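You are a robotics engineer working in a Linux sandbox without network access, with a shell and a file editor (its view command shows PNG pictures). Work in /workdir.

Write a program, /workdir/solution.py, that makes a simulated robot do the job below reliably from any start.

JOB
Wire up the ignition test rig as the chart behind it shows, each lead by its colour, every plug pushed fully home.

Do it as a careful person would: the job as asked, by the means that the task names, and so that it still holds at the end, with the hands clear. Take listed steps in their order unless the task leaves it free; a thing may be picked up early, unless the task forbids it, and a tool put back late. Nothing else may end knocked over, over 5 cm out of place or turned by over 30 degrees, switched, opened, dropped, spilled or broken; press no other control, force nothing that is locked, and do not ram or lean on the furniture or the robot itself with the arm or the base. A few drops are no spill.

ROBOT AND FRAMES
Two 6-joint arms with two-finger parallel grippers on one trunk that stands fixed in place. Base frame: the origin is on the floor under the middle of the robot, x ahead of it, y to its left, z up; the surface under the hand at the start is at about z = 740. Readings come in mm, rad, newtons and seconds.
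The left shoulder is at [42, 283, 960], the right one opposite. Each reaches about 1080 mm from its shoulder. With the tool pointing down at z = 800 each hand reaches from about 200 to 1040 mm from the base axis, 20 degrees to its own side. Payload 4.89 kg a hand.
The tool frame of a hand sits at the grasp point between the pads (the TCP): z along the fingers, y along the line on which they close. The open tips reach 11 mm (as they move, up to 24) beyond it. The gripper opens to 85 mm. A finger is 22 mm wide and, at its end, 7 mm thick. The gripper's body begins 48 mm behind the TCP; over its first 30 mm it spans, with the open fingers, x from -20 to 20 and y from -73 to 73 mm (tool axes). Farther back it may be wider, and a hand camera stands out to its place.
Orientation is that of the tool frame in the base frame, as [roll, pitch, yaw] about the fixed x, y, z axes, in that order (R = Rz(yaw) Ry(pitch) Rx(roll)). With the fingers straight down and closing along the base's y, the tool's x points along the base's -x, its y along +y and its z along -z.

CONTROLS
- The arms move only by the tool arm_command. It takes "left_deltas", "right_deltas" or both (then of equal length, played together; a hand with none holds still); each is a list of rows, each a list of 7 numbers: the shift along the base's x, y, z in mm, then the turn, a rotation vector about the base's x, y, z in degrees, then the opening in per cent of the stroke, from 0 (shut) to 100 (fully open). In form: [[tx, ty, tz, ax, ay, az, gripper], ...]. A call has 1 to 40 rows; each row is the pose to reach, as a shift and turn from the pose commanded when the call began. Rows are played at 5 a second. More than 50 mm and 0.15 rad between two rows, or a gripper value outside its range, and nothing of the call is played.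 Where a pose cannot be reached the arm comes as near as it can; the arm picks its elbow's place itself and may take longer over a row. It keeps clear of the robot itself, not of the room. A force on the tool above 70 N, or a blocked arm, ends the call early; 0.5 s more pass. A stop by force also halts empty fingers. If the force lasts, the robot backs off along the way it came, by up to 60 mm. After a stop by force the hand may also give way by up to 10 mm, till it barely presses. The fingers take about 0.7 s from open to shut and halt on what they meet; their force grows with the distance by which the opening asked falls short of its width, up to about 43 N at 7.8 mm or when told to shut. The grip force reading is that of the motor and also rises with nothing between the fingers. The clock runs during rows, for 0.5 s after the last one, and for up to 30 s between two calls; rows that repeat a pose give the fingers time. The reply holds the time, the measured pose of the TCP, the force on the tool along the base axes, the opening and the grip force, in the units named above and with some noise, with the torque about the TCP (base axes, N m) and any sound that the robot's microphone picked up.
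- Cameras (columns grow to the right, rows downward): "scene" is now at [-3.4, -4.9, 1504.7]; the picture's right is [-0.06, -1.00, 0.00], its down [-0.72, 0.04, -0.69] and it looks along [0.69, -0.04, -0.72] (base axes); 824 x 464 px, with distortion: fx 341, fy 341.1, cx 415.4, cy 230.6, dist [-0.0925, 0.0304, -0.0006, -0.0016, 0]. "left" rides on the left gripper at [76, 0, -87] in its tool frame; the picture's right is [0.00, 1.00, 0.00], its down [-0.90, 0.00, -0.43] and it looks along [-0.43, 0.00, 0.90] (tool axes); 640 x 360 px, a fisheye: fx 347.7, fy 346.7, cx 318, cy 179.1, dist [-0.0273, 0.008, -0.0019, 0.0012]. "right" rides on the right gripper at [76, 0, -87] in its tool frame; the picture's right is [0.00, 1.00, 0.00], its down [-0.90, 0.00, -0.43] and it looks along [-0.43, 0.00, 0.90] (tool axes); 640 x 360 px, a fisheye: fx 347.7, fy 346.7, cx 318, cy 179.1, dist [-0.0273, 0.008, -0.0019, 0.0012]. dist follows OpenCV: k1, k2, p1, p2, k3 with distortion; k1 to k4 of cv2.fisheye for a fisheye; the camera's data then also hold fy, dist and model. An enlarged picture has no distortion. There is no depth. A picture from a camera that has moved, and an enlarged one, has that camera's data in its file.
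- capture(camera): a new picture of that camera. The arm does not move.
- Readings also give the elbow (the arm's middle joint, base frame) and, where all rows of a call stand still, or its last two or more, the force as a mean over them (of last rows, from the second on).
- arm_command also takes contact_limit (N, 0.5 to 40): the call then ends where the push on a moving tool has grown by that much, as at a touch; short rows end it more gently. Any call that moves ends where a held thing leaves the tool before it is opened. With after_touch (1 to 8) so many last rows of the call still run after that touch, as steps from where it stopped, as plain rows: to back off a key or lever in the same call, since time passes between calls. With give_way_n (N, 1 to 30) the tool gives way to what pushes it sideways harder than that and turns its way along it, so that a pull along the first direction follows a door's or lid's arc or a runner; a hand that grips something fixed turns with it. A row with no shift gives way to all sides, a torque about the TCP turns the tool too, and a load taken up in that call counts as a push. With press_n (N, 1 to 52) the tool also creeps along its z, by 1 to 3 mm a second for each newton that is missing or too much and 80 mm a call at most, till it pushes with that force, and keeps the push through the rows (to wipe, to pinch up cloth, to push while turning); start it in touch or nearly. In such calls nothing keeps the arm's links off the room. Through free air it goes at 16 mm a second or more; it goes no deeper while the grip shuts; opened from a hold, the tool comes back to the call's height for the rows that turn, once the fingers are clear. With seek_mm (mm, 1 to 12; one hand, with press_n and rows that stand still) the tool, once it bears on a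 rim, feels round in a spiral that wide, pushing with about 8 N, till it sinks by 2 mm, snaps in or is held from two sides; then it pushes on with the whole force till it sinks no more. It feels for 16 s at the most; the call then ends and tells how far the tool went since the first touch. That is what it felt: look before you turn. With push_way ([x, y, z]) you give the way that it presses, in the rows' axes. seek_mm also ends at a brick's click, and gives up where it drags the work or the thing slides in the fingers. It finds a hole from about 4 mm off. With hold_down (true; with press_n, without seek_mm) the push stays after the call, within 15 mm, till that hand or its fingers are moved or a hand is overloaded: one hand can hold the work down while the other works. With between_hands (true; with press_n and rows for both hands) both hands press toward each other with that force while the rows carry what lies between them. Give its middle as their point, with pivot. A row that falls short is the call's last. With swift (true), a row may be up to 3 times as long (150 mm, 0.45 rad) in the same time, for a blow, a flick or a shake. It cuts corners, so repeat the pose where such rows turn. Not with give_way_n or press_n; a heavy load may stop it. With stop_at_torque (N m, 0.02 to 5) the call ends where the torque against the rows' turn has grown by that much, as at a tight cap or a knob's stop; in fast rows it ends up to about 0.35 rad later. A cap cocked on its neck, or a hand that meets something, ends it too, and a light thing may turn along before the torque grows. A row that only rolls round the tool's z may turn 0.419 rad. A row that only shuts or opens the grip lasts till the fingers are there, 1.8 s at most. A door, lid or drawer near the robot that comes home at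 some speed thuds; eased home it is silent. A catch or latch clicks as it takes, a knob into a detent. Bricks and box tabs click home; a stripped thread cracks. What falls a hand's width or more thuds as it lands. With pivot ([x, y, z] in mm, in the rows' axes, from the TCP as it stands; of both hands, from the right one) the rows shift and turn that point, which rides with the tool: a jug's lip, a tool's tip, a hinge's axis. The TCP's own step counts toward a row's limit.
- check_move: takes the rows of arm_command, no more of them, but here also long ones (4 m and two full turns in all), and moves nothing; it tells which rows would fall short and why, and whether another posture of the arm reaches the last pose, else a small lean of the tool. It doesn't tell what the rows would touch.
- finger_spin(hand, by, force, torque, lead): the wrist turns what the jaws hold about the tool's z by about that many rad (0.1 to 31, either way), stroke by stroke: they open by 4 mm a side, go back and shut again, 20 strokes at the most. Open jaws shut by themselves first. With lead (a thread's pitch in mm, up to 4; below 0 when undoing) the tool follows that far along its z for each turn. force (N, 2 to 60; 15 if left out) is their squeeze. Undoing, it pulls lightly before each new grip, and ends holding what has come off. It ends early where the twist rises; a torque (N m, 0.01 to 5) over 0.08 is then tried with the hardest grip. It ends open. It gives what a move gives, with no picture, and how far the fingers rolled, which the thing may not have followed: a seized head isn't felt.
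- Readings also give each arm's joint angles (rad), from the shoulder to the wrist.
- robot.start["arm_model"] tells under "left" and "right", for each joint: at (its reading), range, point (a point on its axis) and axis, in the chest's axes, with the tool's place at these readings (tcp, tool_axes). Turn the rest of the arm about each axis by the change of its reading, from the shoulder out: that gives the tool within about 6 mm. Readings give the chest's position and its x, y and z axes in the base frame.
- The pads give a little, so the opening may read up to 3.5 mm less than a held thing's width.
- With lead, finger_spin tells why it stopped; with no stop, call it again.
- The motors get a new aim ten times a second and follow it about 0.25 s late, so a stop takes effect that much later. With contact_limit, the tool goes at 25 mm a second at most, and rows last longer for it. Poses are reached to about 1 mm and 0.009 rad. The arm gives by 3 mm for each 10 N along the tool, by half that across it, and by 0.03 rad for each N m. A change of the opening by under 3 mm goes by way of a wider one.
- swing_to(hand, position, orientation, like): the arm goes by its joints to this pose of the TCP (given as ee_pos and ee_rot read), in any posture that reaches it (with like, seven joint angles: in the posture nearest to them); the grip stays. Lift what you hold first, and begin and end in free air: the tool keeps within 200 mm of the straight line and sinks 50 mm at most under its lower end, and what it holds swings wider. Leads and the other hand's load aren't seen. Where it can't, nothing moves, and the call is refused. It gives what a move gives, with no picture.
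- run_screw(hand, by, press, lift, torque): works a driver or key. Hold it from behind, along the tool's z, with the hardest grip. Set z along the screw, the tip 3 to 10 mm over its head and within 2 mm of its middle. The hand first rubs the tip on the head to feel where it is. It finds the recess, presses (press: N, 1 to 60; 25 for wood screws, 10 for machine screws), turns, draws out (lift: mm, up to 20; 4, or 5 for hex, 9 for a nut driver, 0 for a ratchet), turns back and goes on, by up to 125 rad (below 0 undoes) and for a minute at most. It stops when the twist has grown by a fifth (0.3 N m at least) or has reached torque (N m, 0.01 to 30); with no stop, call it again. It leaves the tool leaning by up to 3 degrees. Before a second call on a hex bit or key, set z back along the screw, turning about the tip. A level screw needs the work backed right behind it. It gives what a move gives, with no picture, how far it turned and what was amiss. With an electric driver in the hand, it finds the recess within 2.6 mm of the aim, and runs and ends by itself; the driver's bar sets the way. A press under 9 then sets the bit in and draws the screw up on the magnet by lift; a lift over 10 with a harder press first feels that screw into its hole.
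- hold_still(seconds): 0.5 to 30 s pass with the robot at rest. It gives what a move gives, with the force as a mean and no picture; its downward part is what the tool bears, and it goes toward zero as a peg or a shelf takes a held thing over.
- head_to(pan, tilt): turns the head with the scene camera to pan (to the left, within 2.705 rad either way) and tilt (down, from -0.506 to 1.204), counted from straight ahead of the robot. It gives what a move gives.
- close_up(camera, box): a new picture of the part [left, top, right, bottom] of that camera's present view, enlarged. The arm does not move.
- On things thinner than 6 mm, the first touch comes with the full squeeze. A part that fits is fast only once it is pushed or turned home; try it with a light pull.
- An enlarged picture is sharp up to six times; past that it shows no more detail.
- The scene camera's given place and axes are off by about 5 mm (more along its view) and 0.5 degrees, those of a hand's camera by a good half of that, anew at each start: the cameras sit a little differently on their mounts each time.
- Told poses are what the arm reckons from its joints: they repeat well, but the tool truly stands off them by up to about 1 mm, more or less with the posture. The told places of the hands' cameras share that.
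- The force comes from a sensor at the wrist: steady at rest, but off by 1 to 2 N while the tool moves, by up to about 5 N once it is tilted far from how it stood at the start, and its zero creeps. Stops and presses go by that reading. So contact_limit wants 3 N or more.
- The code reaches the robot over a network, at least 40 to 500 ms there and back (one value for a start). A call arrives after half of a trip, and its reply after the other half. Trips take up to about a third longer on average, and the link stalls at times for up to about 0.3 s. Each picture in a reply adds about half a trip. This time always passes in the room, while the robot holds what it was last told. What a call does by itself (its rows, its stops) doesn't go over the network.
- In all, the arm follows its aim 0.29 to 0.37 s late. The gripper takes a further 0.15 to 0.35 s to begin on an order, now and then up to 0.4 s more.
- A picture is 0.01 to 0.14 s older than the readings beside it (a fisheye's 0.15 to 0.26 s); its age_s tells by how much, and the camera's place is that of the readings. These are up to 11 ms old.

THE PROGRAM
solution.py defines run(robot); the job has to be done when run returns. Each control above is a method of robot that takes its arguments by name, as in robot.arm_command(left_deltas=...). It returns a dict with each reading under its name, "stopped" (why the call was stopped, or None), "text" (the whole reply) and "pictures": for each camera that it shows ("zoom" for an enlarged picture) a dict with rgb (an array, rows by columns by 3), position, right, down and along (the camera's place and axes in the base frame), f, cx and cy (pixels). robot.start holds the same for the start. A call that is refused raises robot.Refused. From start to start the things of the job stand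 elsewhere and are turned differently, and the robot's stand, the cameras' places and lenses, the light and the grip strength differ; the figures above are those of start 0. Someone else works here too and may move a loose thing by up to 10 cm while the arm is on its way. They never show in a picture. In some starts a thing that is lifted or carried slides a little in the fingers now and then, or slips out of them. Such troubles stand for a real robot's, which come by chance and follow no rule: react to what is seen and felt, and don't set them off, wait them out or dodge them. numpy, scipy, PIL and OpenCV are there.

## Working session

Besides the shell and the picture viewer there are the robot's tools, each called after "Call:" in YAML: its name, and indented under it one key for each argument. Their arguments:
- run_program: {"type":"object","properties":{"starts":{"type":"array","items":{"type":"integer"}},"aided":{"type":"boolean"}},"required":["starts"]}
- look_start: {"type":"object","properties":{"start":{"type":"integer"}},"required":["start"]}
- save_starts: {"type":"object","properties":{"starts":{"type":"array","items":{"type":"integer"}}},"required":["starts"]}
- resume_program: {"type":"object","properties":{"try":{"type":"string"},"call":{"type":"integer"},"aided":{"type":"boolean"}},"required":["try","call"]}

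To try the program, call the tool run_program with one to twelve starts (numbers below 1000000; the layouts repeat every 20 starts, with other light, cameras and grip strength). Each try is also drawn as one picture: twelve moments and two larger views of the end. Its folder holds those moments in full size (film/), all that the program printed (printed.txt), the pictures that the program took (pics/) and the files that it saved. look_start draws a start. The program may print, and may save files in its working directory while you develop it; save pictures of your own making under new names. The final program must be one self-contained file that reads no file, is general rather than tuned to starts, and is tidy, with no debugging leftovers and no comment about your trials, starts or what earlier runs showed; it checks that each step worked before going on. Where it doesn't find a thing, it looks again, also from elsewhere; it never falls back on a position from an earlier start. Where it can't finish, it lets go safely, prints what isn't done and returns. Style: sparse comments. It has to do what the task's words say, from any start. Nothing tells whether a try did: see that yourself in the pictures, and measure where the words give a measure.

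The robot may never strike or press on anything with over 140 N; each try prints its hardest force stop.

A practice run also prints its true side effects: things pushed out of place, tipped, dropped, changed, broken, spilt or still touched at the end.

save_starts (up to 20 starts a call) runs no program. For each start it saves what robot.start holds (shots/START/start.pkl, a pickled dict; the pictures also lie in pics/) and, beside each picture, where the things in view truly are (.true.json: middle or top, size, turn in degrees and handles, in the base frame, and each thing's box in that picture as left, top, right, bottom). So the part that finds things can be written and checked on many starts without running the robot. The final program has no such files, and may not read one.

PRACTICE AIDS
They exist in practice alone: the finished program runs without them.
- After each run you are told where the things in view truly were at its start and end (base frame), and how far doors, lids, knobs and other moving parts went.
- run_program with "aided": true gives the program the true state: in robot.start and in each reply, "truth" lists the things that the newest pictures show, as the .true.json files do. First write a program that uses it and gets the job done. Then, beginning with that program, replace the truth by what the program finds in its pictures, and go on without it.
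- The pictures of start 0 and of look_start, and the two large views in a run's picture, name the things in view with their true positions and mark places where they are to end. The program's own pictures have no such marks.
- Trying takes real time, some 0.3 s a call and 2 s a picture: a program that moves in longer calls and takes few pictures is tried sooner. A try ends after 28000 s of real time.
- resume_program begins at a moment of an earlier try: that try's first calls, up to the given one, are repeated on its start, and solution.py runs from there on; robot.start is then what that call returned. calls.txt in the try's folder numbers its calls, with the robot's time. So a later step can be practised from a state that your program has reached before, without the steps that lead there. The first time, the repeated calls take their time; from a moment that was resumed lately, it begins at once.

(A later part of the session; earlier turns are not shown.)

View /workdir/pics/a.png

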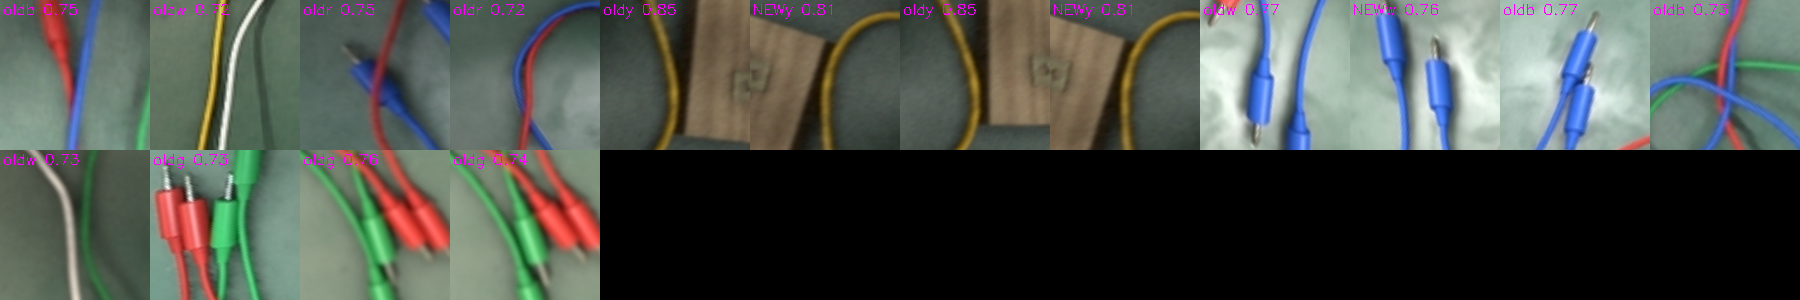

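```bash
cd /workdir && wc -l src/*.py && cat src/60_task.py
```

```text
   96 src/10_head.py
   95 src/20_rig.py
   33 src/25_chart.py
  161 src/30_plugs.py
   53 src/35_cable.py
  110 src/40_grasp.py
  146 src/50_arm.py
  577 src/60_task.py
 1271 total
CARRY_HEIGHT = 72.0
STANDOFF = 17.0
PUSH_FORCE = 19.0
ARCH_DEPTH = 225.0
WAITING_LINE = -245.0
FARTHEST_BACK = -450.0
HANGING = 410.0
ROUNDS = 50
TEST_REPLUG = False  # DBG
INJECT = [4, 'short', -8, None, 'drop', None, 'drop', None, 'dropmid', None, 'drop', None, 'dropmid', None, 'drop', None]  # DBG


def around(point, radius):
    return point + radius * heading(np.arange(0, 360, 45))


class Held:
    """A plug's pose in the hand."""

    def __init__(self, arm, plug):
        local = (plug.at(-GRIP_BEHIND) - arm.position) @ arm.axes * [1, 0, 1]
        self.colour = plug.colour
        self.axis = heading(arm.yaw, plug.pitch - np.clip(plug.pitch, -1, 1)) @ arm.axes
        self.front = local + GRIP_BEHIND * self.axis
        self.lean = np.clip(np.degrees(np.arctan2(self.axis[2], -self.axis[0])), 2, 25)

    def plug(self, arm):
        return Plug(self.colour, arm.position + arm.axes @ self.front, arm.axes @ self.axis)

    def pose(self, front, yaw):
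        """The hand's pose that puts the plug level, with its front at this place."""
        return front - tool_axes(yaw, self.lean) @ self.front, yaw, self.lean


class Wiring:
    """Finishes one lead before the next, so that the lead in work always lies on top."""

    def __init__(self, robot):
        self.robot = robot
        self.arms = [Arm(robot, "left"), Arm(robot, "right")]
        self.wiring = self.overview = self.rig = None
        self.filled, self.checked = set(), False
        self.failures = []
        self.pulls, self.remedies, self.misses, self.presses = Counter(), Counter(), Counter(), Counter()

    def use(self, arm):
        if arm is not self.arm:
            self.arm.park()
            self.arm = arm
        return arm

    def arm_for(self, *points):
        def strain(arm):
            far = max(arm.stretch(point) for point in points)
            across = max(-arm.sign * point[1] for point in points)
            return max(far, 800) + 0.2 * max(across, 0) - 10 * (arm is self.arm)

        return min(self.arms, key=strain)

    def sockets_of(self, colour):
        return [i for i, wanted in enumerate(self.wiring) if wanted == colour]

    def open_sockets(self, colour):
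        return [i for i in self.sockets_of(colour) if i not in self.filled]

    def seated(self, rig, colour):
        return [Plug(colour, rig.sockets[i], rig.inward) for i in self.sockets_of(colour) if i in self.filled]

    def tried(self, plug):
        return sum(old.colour == plug.colour and level_distance(old.middle, plug.middle) < 25 for old in self.failures)

    # Looking

    def find_rig_and_chart(self):
        for arm in self.arms:
            arm.park()
        guess = Rig([780.0, 0.0, BENCH_GUESS + SOCKET_HEIGHT], 0.0)
        for pan, tilt, y in [(0, 0.75, 0), (0.15, 0.7, 150), (-0.15, 0.7, -150), (0, 0.6, 50), (0, 0.85, -50)]:
            self.robot.head_to(pan=pan, tilt=tilt)
            scene = self.robot.capture(camera="scene")["pictures"]["scene"]

            def close_up(points):
                return View(self.robot.close_up(camera="scene", box=pixel_box(scene, points))["pictures"]["zoom"])

            row = close_up([guess.point(x, y + v, 45) for x in (-110, 120) for v in (-370, 370)])
            rig = find_rig(row, guess, 480, 170, 8)
            if rig is not None:
                self.wiring = read_chart(close_up([rig.point(130, v, h) for v in (-300, 300) for h in (200, 430)]), rig)
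                if self.wiring:
                    return rig
        raise Trouble("the rig and its chart were not found")

    def calibrate_hand(self, arm, rough):
        """Finds the sockets, and the camera's mount, as this arm's own readings have them."""
        self.use(arm)
        y = 20.0 + 70 * arm.sign
        for extra in (0, 25, -25):
            arm.go_look(rough.point(-170 - extra, 45 * arm.sign, 250 + extra), rough.yaw, 20)
            pictures = [arm.picture([rough.point(0, v, h) for v in (-260, 260) for h in (20, 70)])]
            rig = find_rig(View(pictures[0]), rough, 300, 60, 7)
            if rig is None:
                continue
            for x, dy, height, yaw, lean in [(-100, 70, 160, -35, 30), (-80, 20, 110, 0, 35), (-100, -70, 160, 35, 30),
                                             (-50, -25, 110, 0, 5), (-50, 60, 110, 0, 5)]:
                arm.go_look(rig.point(x, y + dy * arm.sign + extra, height), rig.yaw + yaw * arm.sign, lean)
                pictures.append(arm.picture([rig.point(0, y + v, h) for v in (-140, 140) for h in (30, 60)]))
            result = calibrate(pictures, rig)
            if result:
                arm.mount, arm.rig = result
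                arm.tint = bench_tint(View(pictures[0], arm.mount), arm.rig)
                return
        raise Trouble(f"the {arm.side} hand's camera did not find the sockets")

    def survey(self, x, y, height):
        """One look from above, and the loose plugs that it shows."""
        arm, rig = self.arm, self.arm.rig
        arm.go_look(rig.point(x, y + 20 * arm.sign, height), rig.yaw)
        view = arm.look([rig.point(u, y + v, 0) for u in (x - 170, x + 150) for v in (-370, 370)])
        plugs = []
        for colour in filter(self.open_sockets, INK_CHROMA):
            decoys = [view.behind(plug.at(-20), rig.bench + PLUG_RADIUS) for plug in self.seated(rig, colour)]
            for plug in find_plugs(view, rig, colour, rig.point(-150, 0, 0), 460):
                if rig.local(plug.middle)[0] > -500 and all(level_distance(plug.middle, d) > 24 for d in decoys):
                    plugs.append(plug)
        return view, plugs

    def loose_plugs(self):
        """The loose plugs of each unfinished lead; looks from other places while some are missing."""
        self.overview, plugs = self.survey(-150, np.random.uniform(-30, 30) if self.failures else 0, 270)
        self.rig = self.arm.rig
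        places = [(-130, 130, 220), (-130, -130, 220), (-300, 0, 270), (-230, 250, 240), (-230, -250, 240)]
        for place in places + [None]:
            plugs.sort(key=lambda plug: 0.12 * self.tried(plug) - plug.score)
            leads = {colour: [p for p in plugs if p.colour == colour][:len(self.open_sockets(colour))]
                     for colour in filter(self.open_sockets, INK_CHROMA)}
            if place is None or all(leads.values()):
                print('survey', len(DUMP), [(p.colour[0], *map(int, self.rig.local(p.middle)[:2]), round(p.yaw)) for l in leads.values() for p in l])  # DBG
                return leads
            self.use(self.arm_for(self.rig.point(*place)))
            plugs = distinct(plugs + self.survey(*place)[1])

    def study(self, arm, rough):
        """Looks at a plug from three sides; gives its pose and a way to take it, each None if there is none."""
        rig = self.use(arm).rig
        x, y, _ = rig.local(rough.middle)
        side = 1 if rig.local(arm.position)[1] > y else -1
        views = []
        for dx, dy in ((0, 70), (-85, 0), (0, -70)):
            arm.go_look(rig.point(min(x + 35, -45) + dx, y + dy * side, LOOK_HEIGHT), rig.yaw)
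            views.append(arm.look(around(rough.middle, 80)))
        found = [p for view in views for p in find_plugs(view, rig, rough.colour, rough.middle, 40)[:2]]
        found.sort(key=lambda p: level_distance(p.middle, rough.middle) / 150 - p.score)
        for start in distinct(found)[:3]:
            plug = fit_plug(views, start, np.array([10, 10, 5, 20, 8]))
            print('   fit', plug.colour, rig.local(plug.middle).round(1), round(plug.yaw, 1), round(plug.pitch, 1), round(plug.score, 2))  # DBG
            if plug.score > (0.68 if self.tried(plug) else 0.78) and rig.local(plug.middle)[2] < 35:
                plug = settled(plug, rig.bench)
                clutter = Clutter(views, plug, rig.bench)
                grasp = plan_grasp(plug, clutter, rig, self.filled, min(self.tried(plug), 1))
                if grasp and grasp.cost > 0.05: print('   grasp', {k: round(float(v), 1) for k, v in vars(grasp).items() if k != 'plug'})  # DBG
                return plug, grasp
        return None, None

    def open_place(self, colour, wish, room, objection):
        """A place on the bench near `wish`, with up to `room` mm to the other leads."""
        rig, view = self.rig, self.overview
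        spots = grid(rig.point(0, 0, 0), rig.along, rig.inward, np.arange(-380.0, 380, 2), np.arange(-350.0, -30, 2))
        free = 2 * cells_from(view.sample(others(view.masks, colour), spots) > 0.4)
        x, y, _ = np.moveaxis(rig.local(spots), -1, 0)
        merit = np.minimum(free, room) - 0.2 * level_distance(spots, wish) - objection(spots)
        merit += 3 * np.random.rand(*x.shape) - 200 * ((x < -290) | (x > -90) | (np.abs(y) > 300))
        return spots.reshape(-1, 3)[merit.argmax()]

    # Moving leads by the cable

    def cable_grip(self, view, rig, plug, run):
        """The clearest piece of cable about `run` mm behind the plug: its run, place and heading."""
        path = trace_cable(view, rig, plug)
        shown = view.sample(view.masks[plug.colour], path)
        options = []
        for k in range(3, len(path) - 3):
            axis = unit(path[k - 1] - path[k + 1])
            yaw = wrap(2 * yaw_of(axis)) / 2
            x, y, _ = rig.local(path[k])
            if abs(k * CABLE_STEP - run) > 80 or shown[k] < 0.4 or shown[:k].mean() < 0.3 or x > -45:
                continue
            if not hits_rig(rig, self.filled, path[k] + (FINGER_REACH - 3) * UP, yaw, 0, OPENING):
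                cost = 3 * crowding(view, plug.colour, path[k], axis) + abs(k * CABLE_STEP - run) / 50
                cost += 1.0 * (abs(y) > 320 and x > -270) + 0.3 * self.remedies[plug.colour] * np.random.rand()
                options.append((cost, k * CABLE_STEP, path[k], yaw))
        return min(options, key=lambda option: option[0])[1:] if options else None

    def take_cable(self, plug, run):
        """Shuts the fingers on the plug's cable; gives the run and the place, or None."""
        grip = self.cable_grip(self.overview, self.rig, plug, run)
        if grip is None:
            return None
        arm = self.use(self.arm_for(grip[1]))
        rig = arm.rig
        x, y, _ = rig.local(grip[1])
        arm.go_look(rig.point(min(x + 70, -45), y, 190), rig.yaw)
        grip = self.cable_grip(arm.look(around(grip[1], 200)), rig, plug, run)
        if grip is None:
            return None
        run, point, yaw = grip
        low = np.r_[point[:2], rig.bench + FINGER_REACH]
        arm.follow([(low + 100 * UP, arm.wrist_yaw(low, yaw), 0.0), (low + 50 * UP, arm.wrist_yaw(low, yaw), 0.0)],
                   opening=OPENING, rest=1)
        arm.move(low - 2.5 * UP, step=5, contact_limit=4)
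        if arm.position[2] > low[2] + 5:
            arm.let_go()
            return None
        arm.move(arm.position + 0.6 * UP)
        arm.move(opening=0.0, rest=2)
        print('   cable', len(DUMP), run, rig.local(arm.position).round(1), round(yaw), arm.width, arm.force)  # DBG
        return run, point

    def draw_cable(self, target, turn, lift):
        arm = self.arm
        low = arm.rig.bench + FINGER_REACH
        arm.follow([(arm.aim + lift * UP, arm.yaw, 0.0), (np.r_[target[:2], low + lift], arm.yaw + turn, 0.0),
                    (np.r_[target[:2], low + 2], arm.yaw + turn, 0.0)], step=10, contact_limit=5)
        print('   drawn to', arm.rig.local(arm.position).round(1), round(turn), arm.width)  # DBG
        arm.let_go()

    def pull_back(self, colour, plugs):
        """Draws a waiting lead by its bight to behind where the finished leads hang."""
        print('pull', colour)  # DBG
        self.pulls[colour] += 1
        grip = self.take_cable(plugs[0], CABLE / 2)
        if grip is None:
            return
        rig, ends = self.rig, np.mean([plug.middle for plug in plugs], 0)
        length = level_distance(ends, grip[1])
        y = (SOCKET_Y[self.sockets_of(colour)].mean() + rig.local(ends)[1]) / 2
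        place = self.open_place(colour, rig.point(WAITING_LINE, y, 0), 55,
                                lambda spots: np.abs(rig.local(spots)[..., 0] - WAITING_LINE))
        x, y, _ = rig.local(place)
        turn = np.clip(wrap(rig.yaw - yaw_of(ends - grip[1])), -50, 50)
        self.draw_cable(rig.point(max(x - length, FARTHEST_BACK), y, 0), turn, 15)

    def drag_clear(self, plug):
        """Draws a plug that cannot be gripped out into the open by its cable."""
        print('drag', plug.colour)  # DBG
        grip = self.take_cable(plug, 60)
        if grip is None:
            return
        run, point = grip
        nose = plug.middle - point
        ahead = unit(nose * [1, 1, 0])

        def objection(spots):
            back = (plug.middle - spots) @ ahead
            taut = sum(np.maximum(level_distance(spots - nose, mate.at(-BODY - SLEEVE)) + run + 45 - CABLE, 0)
                       for mate in self.seated(self.rig, plug.colour))
            beyond = np.maximum(FARTHEST_BACK - self.rig.local(spots - nose)[..., 0], 0)
            return 0.5 * np.maximum(35 - back, 0) + 2 * taut + 2 * beyond

        self.draw_cable(self.open_place(plug.colour, plug.middle - 60 * ahead, 36, objection) - nose, 0.0, 7)

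    # Handling plugs

    def refit(self, arm, plug):
        """The plug as a new picture shows it, or None if it is no longer there."""
        again = fit_plug([arm.look(around(plug.middle, 32))], plug, np.array([8, 8, 0.1, 15, 0.3]))
        if again.score < 0.75 or level_distance(again.middle, plug.middle) > 1.5: print('   refit', len(DUMP), (again.middle - plug.middle).round(1), round(again.yaw - plug.yaw, 1), round(again.score, 2))  # DBG
        return again if again.score > 0.6 else None

    def close_in(self, arm, grasp):
        """Brings the open fingers round the plug; False if it moved or something is in the way."""
        bench = arm.rig.bench
        hover = np.r_[grasp.place(bench, grasp.start)[:2], bench + LOOK_HEIGHT]
        arm.move(hover, arm.wrist_yaw(hover, grasp.yaw), grasp.lean, opening=grasp.opening, rest=3)
        plug = self.refit(arm, grasp.plug)
        if plug is None or level_distance(plug.middle, grasp.plug.middle) > 4:
            return False
        grasp.plug = plug
        low = grasp.place(bench, grasp.start)
        if arm.move(low, step=5, contact_limit=5)["stopped"]:
            if arm.position[2] > low[2] + 3.5:
                return False
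            bench += arm.position[2] + 0.8 - low[2]
            arm.move(grasp.place(bench, grasp.start))
        if grasp.start:
            arm.move(grasp.place(bench), step=5, rest=1, contact_limit=6)
            plug = self.refit(arm, grasp.plug)
            if plug is None:
                return False
            grasp.plug = plug
            arm.move(grasp.place(bench), step=5, contact_limit=6)
        return True

    def pick(self, arm, grasp):
        """Shuts the fingers on the plug and on nothing else; None if that did not work."""
        if self.close_in(arm, grasp):
            arm.move(opening=0.0, rest=2)
            held = Held(arm, grasp.plug)
            if not 11.5 < arm.width < 14.2: print('   width', arm.width, arm.force)  # DBG
            if 11.5 < arm.width < 14.2 and self.holds_cleanly(arm, held):
                return held
        arm.let_go(grasp.opening)
        return None

    def holds_cleanly(self, arm, held):
        plug = held.plug(arm)
        view = arm.look(around(plug.middle, 26))
        top = grid(plug.middle + PLUG_RADIUS * UP, heading(plug.yaw + 90), plug.axis,
                   np.arange(-5.0, 6), np.arange(-12.0, 11))
        own, foreign = (view.sample(mask, top).max(1) > 0.5 for mask in (view.masks[plug.colour], others(view.masks, plug.colour)))
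        if own.mean() < 0.9 or foreign.mean() > 0.1: print('   hold', len(DUMP), own.mean().round(2), foreign.mean().round(2))  # DBG
        return foreign.mean() < 0.6

    def lay_down(self, arm, held, near):
        """Puts the held plug on an open place of the bench and lets go."""
        if arm.width > PLUG_RADIUS:
            mates = self.seated(self.rig, held.colour)
            spot = self.open_place(held.colour, near, 36, lambda spots: sum(
                np.maximum(level_distance(spots, mate.front) - 250, 0) for mate in mates))
            yaw = arm.yaw + np.clip(arm.rig.yaw - arm.yaw, -60, 60)
            low, *turned = held.pose(spot + PLUG_RADIUS * UP + heading(yaw) * BODY / 2, yaw)
            top = low[2] + CARRY_HEIGHT - PLUG_RADIUS
            print('   lay down at', arm.rig.local(spot).round())  # DBG
            arm.follow([(np.r_[arm.aim[:2], top], arm.yaw, arm.lean), (np.r_[low[:2], top], *turned)],
                       step=10, contact_limit=6)
            arm.move(np.r_[arm.aim[:2], low[2] + 1], step=5, contact_limit=4)
        arm.let_go()

    def lay_out(self, arm, held, socket):
        """Lifts the whole lead by the held plug and lets its other plug down in an open lane."""
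        rig, clutter = arm.rig, others(self.overview.masks, held.colour)
        mate_y = SOCKET_Y[self.sockets_of(held.colour)].sum() - SOCKET_Y[socket]

        def landing(yaw):
            return rig.point(0, SOCKET_Y[socket], 0) - CABLE * heading(yaw)

        def cost(yaw):
            across, y = np.arange(-70.0, 71), rig.local(landing(yaw))[1]
            lane = grid(landing(yaw), heading(yaw + 90), heading(yaw), across, np.arange(-50.0, 170))
            taken = np.mean(self.overview.sample(clutter, lane) * ramp(np.abs(across), 70, 20))
            return 200 * taken + abs(y - mate_y) / 200 + 10 * (abs(y) > 300) + 0.3 * np.random.rand()

        yaw = min(rig.yaw + np.arange(-45, 46, 5), key=cost)
        high, low = (held.pose(landing(yaw) + 80 * heading(yaw) + (HANGING + extra) * UP, yaw) for extra in (60, -30))
        print('   lay out at', rig.local(landing(yaw)).round(), round(yaw))  # DBG
        if not arm.follow([(arm.aim + 40 * UP, arm.yaw, arm.lean), high], step=20, rest=8, contact_limit=7)["stopped"]:
            arm.move(*low, step=10, rest=1)

    def replug(self, socket):
        """Frees a lead's loose plug by pulling out its seated one and laying the lead out anew."""
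        print('replug', SOCKETS[socket])  # DBG
        arm = self.use(self.arm_for(self.rig.sockets[socket]))
        rig = arm.rig
        arm.go_look(rig.point(-60, SOCKET_Y[socket], 150), rig.yaw)
        held = self.pick(arm, Grasp(Plug(self.wiring[socket], rig.sockets[socket], rig.inward)))
        if held is None:
            return
        if arm.move(arm.aim - (PIN + STANDOFF) * rig.inward, step=3, rest=1, contact_limit=35)["stopped"]:
            self.push(arm, held, socket)
            self.release(arm)
            return
        print('   pulled', arm.width, arm.force)  # DBG
        self.filled.remove(socket)
        origin = held.plug(arm).middle
        self.lay_out(arm, held, socket)
        self.deliver(arm, held, socket, origin)

    def push(self, arm, held, socket):
        """Pushes straight in till the plug bears; True if it came home."""
        inward = arm.rig.inward
        home = held.pose(arm.rig.sockets[socket], arm.rig.yaw)[0]
        reply = arm.move(arm.aim + ((home - arm.aim) @ inward + 11) * inward, step=2, rest=1, contact_limit=PUSH_FORCE)
        print('   push', ((arm.position - home) @ arm.rig.axes).round(1), arm.force, 'snap' in reply['text'], arm.width)  # DBG
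        return arm.width > PLUG_RADIUS and ("snap" in reply["text"] or (home - arm.position) @ inward < 2.5)

    def release(self, arm):
        inward = arm.rig.inward
        arm.move(arm.aim + inward)
        arm.move(opening=OPENING - 1, rest=1)
        arm.follow([(arm.aim + 14 * UP - 3 * inward, arm.yaw, arm.lean),
                    (np.r_[(arm.aim - 20 * inward)[:2], arm.rig.bench + LOOK_HEIGHT + 10], arm.yaw, arm.lean)], step=20)

    def insert(self, arm, held, socket):
        """Carries the held plug to its socket and pushes it home; False if it is not in."""
        rig = arm.rig
        fault = INJECT.pop(0) if INJECT else None  # DBG
        if fault: print('INJ', fault)  # DBG
        if isinstance(fault, int): held.front = held.front + [0, 0, fault]  # DBG
        ready, close = (held.pose(rig.sockets[socket] - (PIN + gap) * rig.inward, rig.yaw) for gap in (STANDOFF, 4))
        top = ready[0][2] + CARRY_HEIGHT - SOCKET_HEIGHT
        way = [(np.r_[arm.aim[:2], max(top, arm.aim[2])], arm.yaw, arm.lean), (np.r_[ready[0][:2], top], *ready[1:]), ready]
        if fault in ('drop', 'dropmid'):  # DBG
            arm.follow(way if fault == 'drop' else [way[0], ((way[0][0] + way[1][0]) / 2, (way[0][1] + way[1][1]) / 2, way[1][2])], step=10, contact_limit=7); arm.move(opening=24.0, rest=2); arm.move(opening=0.0, rest=2)  # DBG
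            return False  # DBG
        if arm.follow(way, step=10, rest=1, contact_limit=7)["stopped"] or arm.width < PLUG_RADIUS:
            return False
        arm.look([*around(held.plug(arm).middle, 26), *around(rig.sockets[socket], 14)])  # DBG
        arm.move(*close, step=5, rest=2, contact_limit=8)
        if fault == 'short':  # DBG
            arm.move(arm.aim + (PIN + 4 - 3) * rig.inward, step=2, rest=2); return True  # DBG
        if self.push(arm, held, socket):
            return True
        if arm.width > PLUG_RADIUS:
            arm.seek(rig.inward)
            if self.push(arm, held, socket):
                return True
        arm.move(arm.aim + (ready[0] - arm.aim) @ rig.inward * rig.inward, step=5)
        return False

    def connect(self, arm, grasp, socket):
        if arm is not self.arm:
            self.use(arm).go_look(grasp.plug.middle + 150 * UP, arm.rig.yaw)
        held = self.pick(arm, grasp)
        if held is None:
            return False
        if grasp.leave:
            arm.move(arm.aim + grasp.leave * heading(grasp.plug.yaw) + UP, step=5, contact_limit=6)
        return self.deliver(arm, held, socket, grasp.plug.middle)

    def deliver(self, arm, held, socket, origin):
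        if not self.insert(arm, held, socket):
            self.lay_down(arm, held, origin)
            return False
        self.release(arm)
        self.filled.add(socket)
        return True

    def inspect(self, sockets):
        """Looks closely at these plugs and presses home any that stand out; True if all were home."""
        good = True
        for y in (180, 40, -60, -190):
            group = [i for i in sockets if abs(SOCKET_Y[i] - y) <= 40]
            if not group:
                continue
            arm = self.use(self.arm_for(self.rig.point(0, y, 0)))
            rig = arm.rig
            arm.go_look(rig.point(-25, y, 150), rig.yaw)
            view = arm.look([rig.point(x, y + v, SOCKET_HEIGHT) for x in (-70, 5) for v in (-70, 70)])
            for i in group:
                plug = Plug(self.wiring[i], rig.sockets[i], rig.inward)
                gap = stand_out(view, plug)
                print('seat', SOCKETS[i], shows_plug(view, plug), round(gap, 1), end='; ')  # DBG
                if not shows_plug(view, plug):
                    self.filled.remove(i)
                    good = False
                elif gap > 0.6 + 0.5 * self.presses[i]:
                    self.presses[i] += 1
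                    good = False
                    held = self.pick(arm, Grasp(Plug(plug.colour, plug.at(-gap), plug.axis)))
                    if held:
                        self.push(arm, held, i)
                        self.release(arm)
        print()  # DBG
        return good

    # Deciding

    def overhangs(self, colour, plug):
        """Whether that lead, once finished, would hang over this plug."""
        x, y, _ = self.rig.local(plug.middle)
        high, low = SOCKET_Y[self.sockets_of(colour)]
        return x > 0.2 * (high - low) - ARCH_DEPTH and low - 30 < y < high + 30

    def jobs(self, colour, plugs):
        """The lead's plugs, each with its socket, the one that is better taken first in front."""
        rig, sockets, jobs = self.rig, self.open_sockets(colour), []
        for plug in plugs:
            y = rig.local(plug.middle)[1]
            socket = min(sockets, key=lambda i: abs(SOCKET_Y[i] - y))
            cost = 1.3 * crowding(self.overview, colour, plug.at(-GRIP_BEHIND), plug.axis) + self.tried(plug)
            for mate in (p for p in plugs if p is not plug):
                mate_y = rig.local(mate.middle)[1]
                socket = sockets[int(y < mate_y)]
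                cost += 1.5 * ramp((mate_y - SOCKET_Y[socket]) * np.sign(mate_y - y), 40, -20)
                cost += max(level_distance(mate.middle, rig.sockets[socket]) - 230, 0) / 60
            jobs.append((cost, plug, socket))
        return sorted(jobs, key=lambda job: job[0])

    def choose_lead(self, leads):
        """The lead to wire next, and the waiting leads that must first be drawn back."""
        effort, burden = {}, {}
        for colour, plugs in leads.items():
            begun = len(self.open_sockets(colour)) == 1
            effort[colour] = 0.3 * self.jobs(colour, plugs)[0][0] if plugs else 3.0 * (not begun)
            effort[colour] += 0.3 * (self.remedies[colour] + self.misses[colour]) - 3 * begun
            if plugs and not begun and self.pulls[colour] < 3:
                x, y, _ = self.rig.local(np.mean([plug.middle for plug in plugs], 0))
                effort[colour] -= x / 500
                burden[colour] = 1 + abs(y - SOCKET_Y[self.sockets_of(colour)].mean()) / 100

        finished = tuple(colour for colour in INK_CHROMA if colour not in leads)

        def in_the_way(order):
            return [later for k, later in enumerate(order) if later in burden and
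                    any(self.overhangs(earlier, plug) for earlier in finished + order[:k] for plug in leads[later])]

        best = min(itertools.permutations(leads), key=lambda o: effort[o[0]] + sum(map(burden.get, in_the_way(o))))
        return best[0], in_the_way(best)

    def free(self, colour, plugs):
        """Brings a lead's awkward or hidden plug into the open."""
        self.remedies[colour] += 1
        self.misses[colour] = 0
        seated = [i for i in self.sockets_of(colour) if i in self.filled]
        facing_rig = bool(plugs) and plugs[0].axis @ self.rig.inward > 0.4
        if seated and not (facing_rig and self.remedies[colour] % 2):
            self.replug(seated[0])
            return
        plugs = plugs or find_plugs(self.overview, self.rig, colour, self.rig.point(-150, 0, 0), 400, least=0.35)
        if plugs:
            self.drag_clear(plugs[0] if self.remedies[colour] % 2 else plugs[-1])

    def advance(self):
        leads = self.loose_plugs()
        doubtful = [i for i in self.filled
                    if not shows_plug(self.overview, Plug(self.wiring[i], self.rig.sockets[i], self.rig.inward))]
        if doubtful and not self.inspect(doubtful):
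            return
        colour, in_the_way = self.choose_lead(leads)
        if in_the_way:
            self.pull_back(in_the_way[0], leads[in_the_way[0]])
            return
        jobs = self.jobs(colour, leads[colour])
        for _, rough, socket in jobs if self.misses[colour] < 2 else []:
            arm = self.arm_for(rough.middle, self.rig.sockets[socket])
            print('job', colour, SOCKETS[socket], arm.side, round(_, 2), 'pic', len(DUMP))  # DBG
            plug, grasp = self.study(arm, rough)
            if plug and (not grasp or grasp.cost + ramp(abs(plug.pitch), 8, 20) > 1.8 + self.remedies[colour]):
                continue
            if plug and self.connect(arm, grasp, socket):
                self.remedies[colour] = self.misses[colour] = 0
                if TEST_REPLUG and self.open_sockets(colour): self.loose_plugs(); self.replug(socket)  # DBG
            else:
                print('   FAILED')  # DBG
                self.failures.append(rough)
                self.misses[colour] += 1
            return
        self.free(colour, [job[1] for job in jobs])

    def work(self):
        rough = self.find_rig_and_chart()
        for arm in self.arms:
            self.calibrate_hand(arm, rough)
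        for _ in range(ROUNDS):
            if len(self.filled) < len(SOCKETS):
                self.advance()
            elif self.inspect(range(len(SOCKETS))):
                self.checked = True
                return

    def withdraw(self):
        arm = self.arm
        if arm.opening == 0:
            arm.move(np.r_[arm.aim[:2], arm.rig.bench + FINGER_REACH + 3], step=5, contact_limit=4)
            arm.let_go()
        arm.park()


def run(robot):
    global print; import functools, builtins; print = functools.partial(builtins.print, file=open('log.txt', 'w'), flush=True)  # DBG
    np.random.seed(0)
    job = Wiring(robot)
    try:
        job.work()
    except (Trouble, robot.Refused) as trouble:
        print("Stopped:", trouble)
    finally:  # DBG
        import pickle; pickle.dump((DUMP, []), open('dump.pkl', 'wb'))  # DBG
    job.withdraw()
    print = builtins.print  # DBG
    empty = [name for i, name in enumerate(SOCKETS) if i not in job.filled]
    if empty:
        print("Not done: no plug in socket", ", ".join(empty))
    elif not job.checked:
        print("Not done: not every plug was seen to be fully home")
    else:
        print("All ten plugs are home.")
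```

```bash
cd /workdir && cat src/10_head.py src/30_plugs.py src/35_cable.py
```

```text
"""Wires the ignition test rig as its chart shows, one banana plug at a time.

Lengths are in mm and angles in degrees, in the robot's base frame.
"""
import itertools
from collections import Counter

import cv2
import numpy as np
from scipy.ndimage import map_coordinates
from scipy.optimize import approx_fprime, least_squares
from scipy.spatial.transform import Rotation

UP = np.array([0.0, 0.0, 1.0])
BENCH_GUESS = 740.0

SOCKETS = "ABC12345SK"
SOCKET_Y = np.array([220.0, 180, 140, 80, 40, 0, -40, -80, -150, -230])
SOCKET_HEIGHT = 45.0
RING_OUTER, RING_INNER = 8.5, 2.3

PLUG_RADIUS, BODY, PIN, SLEEVE = 6.5, 28.0, 16.0, 10.0
SLEEVE_RADIUS, SLEEVE_TAPER = 3.9, 0.1
CABLE, CABLE_STEP = 380.0, 8.0
FINGER_REACH = 24.0
STROKE = 85.0


class Trouble(Exception):
    pass


def unit(v):
    return v / np.linalg.norm(v, axis=-1, keepdims=True)


def heading(yaw, pitch=0.0):
    yaw, pitch = np.radians(np.broadcast_arrays(yaw, pitch))
    return np.stack([np.cos(yaw) * np.cos(pitch), np.sin(yaw) * np.cos(pitch), np.sin(pitch)], -1)


def yaw_of(v):
    return np.degrees(np.arctan2(v[1], v[0]))


def wrap(angle):
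    return (angle + 180.0) % 360.0 - 180.0


def level_distance(a, b):
    return np.linalg.norm((a - b)[..., :2], axis=-1)


def tool_axes(yaw=0.0, lean=0.0):
    """Fingers down, camera trailing the heading `yaw`, finger tips swung forward by `lean`."""
    return Rotation.from_euler("ZY", [yaw, -lean], degrees=True).as_matrix() @ np.diag([-1.0, 1.0, -1.0])


def grid(origin, across, down, us, vs):
    return origin + us[None, :, None] * across + vs[:, None, None] * down


class View:
    """A picture with its camera's pose; `mount` corrects that pose (shift, then turn)."""

    def __init__(self, picture, mount=None):
        self.picture = picture  # DBG
        self.rgb = picture["rgb"]
        self.f = picture["f"]
        self.centre = np.array([picture["cx"], picture["cy"]])
        self.axes = np.column_stack([picture[k] for k in ("right", "down", "along")]).astype(float)
        self.position = np.array(picture["position"], float)
        if mount is not None:
            self.position = self.position + self.axes @ mount[:3]
            self.axes = self.axes @ Rotation.from_rotvec(mount[3:], degrees=True).as_matrix()

    def project(self, points):
        local = (points - self.position) @ self.axes
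        return local[..., :2] / np.maximum(local[..., 2:], 1.0) * self.f + self.centre

    def sample(self, image, points, outside=0.0):
        pixels = self.project(points).astype(np.float32)
        flat = pixels.reshape(-1, pixels.shape[-2], 2) if pixels.ndim > 2 else pixels[None]
        values = cv2.remap(image, flat, None, cv2.INTER_LINEAR, borderValue=(outside,) * 3)
        return values.reshape(pixels.shape[:-1] + image.shape[2:])

    def behind(self, point, height):
        """Where the line of sight through the point comes to this height."""
        ray = point - self.position
        return self.position + ray * (height - self.position[2]) / ray[..., 2:]

    def sees(self, points, margin=0):
        pixels = self.project(points)
        return np.all((pixels >= margin) & (pixels <= np.array(self.rgb.shape[1::-1]) - 1 - margin), -1)


def ramp(values, low, high):
    return np.clip((values - low) / (high - low), 0, 1)


def chroma(rgb):
    """Log ratios of red and of blue to green."""
    log = np.log(cv2.GaussianBlur(rgb.astype(np.float32), (0, 0), 0.8) + 5)
    return log[..., [0, 2]] - log[..., 1:2]


def bench_tint(view, rig):
    """Chroma of the bench top, which the leads' colours are judged against."""
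    points = grid(rig.point(0, 0, 0), rig.along, rig.inward, np.arange(-300, 300, 5.0), np.arange(-350, -60, 5.0))
    a, b = view.sample(chroma(view.rgb), points)[view.sees(points)].T
    return np.array([np.percentile(a, 28), np.median(b)])


def lead_masks(view, tint, distance):
    """For each colour, how much each pixel looks like that lead (0 to 1)."""
    a, b = np.moveaxis(chroma(view.rgb) - tint, -1, 0)
    smooth = cv2.GaussianBlur(view.rgb, (0, 0), 0.8)
    lit = ramp(smooth.max(2).astype(np.float32), 18, 32)
    masks = {"red": ramp(a, 0.5, 0.8),
             "green": ramp(-a, 0.22, 0.48) * ramp(-b, 0.05, 0.2),
             "blue": ramp(b, 0.32, 0.6),
             "yellow": ramp(-b, 0.3, 0.6) * ramp(a, -0.22, -0.08) * ramp(a, 0.75, 0.6)}
    per_mm = view.f / distance
    around = cv2.medianBlur(smooth[..., 0], min(2 * int(22 * per_mm) + 1, 251))
    contrast = np.log((smooth[..., 0] + 5.0) / (around + 5.0))
    coloured = cv2.dilate(np.max(list(masks.values()), 0), np.ones((3, 3)))
    masks["white"] = (ramp(contrast, 0.1, 0.3) * ramp(a, 0.03, 0.1) * ramp(a, 0.4, 0.3)
                      * ramp(b, -0.12, -0.02) * ramp(b, 0.35, 0.25) * (1 - coloured))
    return {colour: (mask * lit).astype(np.float32) for colour, mask in masks.items()}


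def others(masks, colour):
    return np.max([mask for name, mask in masks.items() if name != colour], 0)


class Plug:
    """`front` is where the pin leaves the body; `axis` points along the pin."""

    def __init__(self, colour, front, axis, score=0.0):
        self.colour, self.front, self.axis, self.score = colour, front, axis, score
        self.yaw = yaw_of(axis)
        self.pitch = np.degrees(np.arcsin(axis[2]))
        self.middle = self.at(-BODY / 2)

    def at(self, along):
        return self.front + along * self.axis


def plug_template():
    """Places about the body's middle (along + i * across), and the weight of lead colour at each."""
    parts = [(np.arange(-12, 13, 3), (-4.7, -3.7, 0, 3.7, 4.7), 1.0),
             (np.arange(-12, 13, 3), (-10.5, 10.5), -0.7),
             ((-19, -22, -25, -28, -31), (-1, 1), 0.4),
             ((-23, -27, -31), (-7, 7), -0.3),
             ((21, 24, 27, 30), (-4, -1.5, 1.5, 4), -0.5)]
    places = [complex(s, t) for along, across, _ in parts for s in along for t in across]
    weights = [w / len(along) / len(across) for along, across, w in parts for _ in along for _ in across]
    return np.array(places), np.array(weights) / 1.4


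def find_plugs(view, rig, colour, middle, radius, least=0.72):
    """Plugs of one colour that lie on the bench within `radius` of `middle`, best first."""
    x, y, _ = rig.local(middle)
    xs = np.arange(x - radius - 40, min(x + radius + 40, 20))
    ys = np.arange(y - radius - 40, y + radius + 40)
    plane = grid(rig.point(0, 0, PLUG_RADIUS), rig.inward, rig.along, xs, ys)
    own = view.sample(view.masks[colour], plane)
    hidden = view.sample(others(view.masks, colour), plane)
    solid = cv2.GaussianBlur(own, (0, 0), 4.0)
    solid[:, xs > -20] = 0
    peaks = np.argwhere((solid == cv2.dilate(solid, np.ones((7, 7)))) & (solid > 0.42))
    places, weights = plug_template()
    yaws = np.arange(0, 360, 6.0)
    shifts = (np.arange(-12, 13, 1.5)[:, None] + 1j * np.array([-3, -1.5, 0, 1.5, 3])).ravel()
    turns = np.exp(1j * np.radians(yaws))[:, None, None]
    found = []
    for row, col in sorted(peaks, key=lambda p: -solid[tuple(p)])[:25]:
        spots = complex(col, row) + turns * (shifts[:, None] + places)
        maps = np.stack([spots.real, spots.imag], -1).reshape(-1, len(places), 2).astype(np.float32)
        lead, covered = (cv2.remap(image, maps, None, cv2.INTER_LINEAR) for image in (own, hidden))
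        scores = lead @ weights + 0.6 * np.minimum(covered, 1 - lead) @ np.maximum(weights, 0)
        i, j = divmod(int(scores.argmax()), len(shifts))
        spot = complex(col, row) + turns[i, 0, 0] * shifts[j]
        axis = heading(rig.yaw + yaws[i])
        centre = rig.point(xs[0] + spot.real, ys[0] + spot.imag, PLUG_RADIUS)
        if scores.max() > least and np.linalg.norm((centre - middle)[:2]) < radius:
            found.append(Plug(colour, centre + axis * BODY / 2, axis, scores.max()))
    return distinct(found)


def distinct(plugs):
    kept = []
    for plug in sorted(plugs, key=lambda p: -p.score):
        if all(gap_between(plug, other) > 11 for other in kept):
            kept.append(plug)
    return kept


def gap_between(one, other):
    steps = np.linspace(-BODY, 0, 8)[:, None]
    return np.linalg.norm((one.at(steps)[:, None] - other.at(steps))[..., :2], axis=-1).min()


def outline(plug, eye):
    """Points on the plug's outline as seen from `eye`."""
    sight = unit(plug.middle - eye)
    side = unit(np.cross(plug.axis, sight))
    top = np.cross(plug.axis, side)
    top = -top if top @ sight > 0 else top
    ahead = top if plug.axis @ sight > 0 else -top
    sides = [(s, PLUG_RADIUS) for s in np.linspace(-25.5, -2.5, 9)]
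    sides += [(s, SLEEVE_RADIUS + (s + BODY) * SLEEVE_TAPER) for s in (-35.0, -36.5)]
    points = [plug.at(s) + sign * radius * side for s, radius in sides for sign in (-1, 1)]
    rim = PLUG_RADIUS - 0.25
    points += [plug.at(-0.25) + rim * (np.cos(t) * ahead + np.sin(t) * side) for t in np.linspace(-0.9, 0.9, 8)]
    points += [plug.at(0.25 - BODY) - rim * (np.cos(t) * ahead + np.sin(t) * side) for t in (-1.1, -0.9, 0.9, 1.1)]
    return np.array(points)


def fit_plug(views, start, freedom):
    """Fits the plug's outline to its colour; `freedom` bounds (along, across, up, yaw, pitch) softly."""
    side = unit(np.cross(UP, start.axis))

    def posed(x):
        axis = heading(start.yaw + x[3], start.pitch + x[4])
        return Plug(start.colour, start.middle + x[0] * start.axis + x[1] * side + x[2] * UP + axis * BODY / 2, axis)

    def sampled(images, x):
        plug = posed(x)
        pixels = [view.project(outline(plug, view.position)) for view in views]
        return np.concatenate([map_coordinates(image, p.T[::-1], order=1) for image, p in zip(images, pixels)])

    state, scores = np.zeros(5), []
    for blur in (2.2, 1.1, 0.5):
        sigmas = [blur * view.f / np.linalg.norm(start.middle - view.position) for view in views]
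        own = [cv2.GaussianBlur(v.masks[start.colour], (0, 0), s) for v, s in zip(views, sigmas)]
        foreign = [cv2.GaussianBlur(others(v.masks, start.colour), (0, 0), s) for v, s in zip(views, sigmas)]
        weight = ramp(sampled(foreign, state), 0.3, 0.1)
        level = 0.5 - 0.02 * blur

        def misses(x):
            return np.r_[weight * (sampled(own, x) - level) / 0.2, x / freedom]

        state = least_squares(misses, state, jac=lambda x: approx_fprime(x, misses, 0.03), loss="soft_l1",
                              x_scale=[1, 1, 1, 4, 4], max_nfev=25).x
        scores.append(weight @ (np.abs(sampled(own, state) - 0.5) < 0.35) / max(weight.sum(), 0.5 * len(weight)))
    plug = posed(state)
    plug.score = scores[1]
    return plug


def settled(plug, bench):
    """A plug whose lower end is found close to the bench rests on it."""
    gap = plug.middle[2] - BODY / 2 * max(abs(plug.axis[2]) - 0.04, 0) - PLUG_RADIUS - bench
    return Plug(plug.colour, plug.front - 0.85 * gap * UP, plug.axis, plug.score) if gap < 2.8 else plug


def shows_plug(view, plug):
    """Whether the plug shows in its socket, or the fingers hide that place."""
    body = grid(plug.front, np.cross(UP, plug.axis), plug.axis, np.arange(-4.0, 5), np.arange(-BODY, -PIN - 1))
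    return view.sample(view.masks[plug.colour] + view.blind, body).mean() > 0.3


def stand_out(view, plug):
    """How far a plug stands out of its socket, from its rear shoulder to the socket's ring."""
    log = np.log(cv2.GaussianBlur(view.rgb.astype(np.float32), (0, 0), 0.8) + 10)

    def fall(image, points, shifts, reach):
        before, after = (view.sample(image, points + (shifts[:, None, None] + s) * plug.axis) for s in (-reach, reach))
        return (before - after).mean(1)

    def peak(shifts, strength):
        return np.average(shifts, weights=np.maximum(strength - 0.7 * strength.max(), 1e-9))

    shifts, shoulder = np.arange(-PIN, 2.5, 0.1), outline(plug, view.position)[-4:]
    own = -fall(view.masks[plug.colour], shoulder, shifts, 2.0)
    rear = peak(shifts, np.maximum(own, 0) * np.linalg.norm(fall(log, shoulder, shifts, 0.5), axis=1))
    shifts, turns = np.arange(-2.0, 2.1, 0.1), np.linspace(-1, 1, 11)[:, None]
    rim = plug.front + RING_OUTER * (np.cos(turns) * UP + np.sin(turns) * np.cross(UP, plug.axis))
    return peak(shifts, fall(log.min(2), rim, shifts, 0.5)) - rear


def crowding(view, colour, point, axis):
    """How much other cable (0 to 1) shows where the fingers would stand round this point."""
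    across = np.arange(-22.0, 23)
    patch = grid(point, np.cross(UP, axis), axis, across, np.arange(-15.0, 16))
    own = view.sample(view.masks[colour], patch) * (np.abs(across) > 11)
    return ramp((view.sample(others(view.masks, colour), patch) + own).mean(), 0, 0.08)


def trace_cable(view, rig, plug):
    """The run of the cable behind a plug as it shows against the bench, by a beam search."""
    evidence = np.maximum(view.masks[plug.colour], 0.4 * others(view.masks, plug.colour))
    evidence = cv2.GaussianBlur(evidence, (0, 0), 1.2)
    front, tail = (view.behind(plug.at(-s), rig.bench + 3) for s in (0, BODY + SLEEVE))
    paths, yaws, scores = tail[None, None], np.array([yaw_of(tail - front)]), np.zeros(1)
    turns = np.array([-34.0, -22, -12, -5, 0, 5, 12, 22, 34])
    for _ in range(int(CABLE / CABLE_STEP)):
        yaws = yaws[:, None] + turns
        steps = CABLE_STEP * heading(yaws)
        ends = paths[:, -1:] + steps
        scores = scores[:, None] + view.sample(evidence, ends) + view.sample(evidence, ends - steps / 2) - (turns / 45) ** 2
        order = np.argsort(-scores.ravel())
        cells = np.round(np.dstack([ends[..., :2] / 1.5, yaws / 8])).reshape(-1, 3)[order]
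        keep = order[np.sort(np.unique(cells, axis=0, return_index=True)[1])[:250]]
        paths = np.concatenate([paths[keep // len(turns)], ends.reshape(-1, 1, 3)[keep]], 1)
        yaws, scores = yaws.ravel()[keep], scores.ravel()[keep]
    return paths[0]
```

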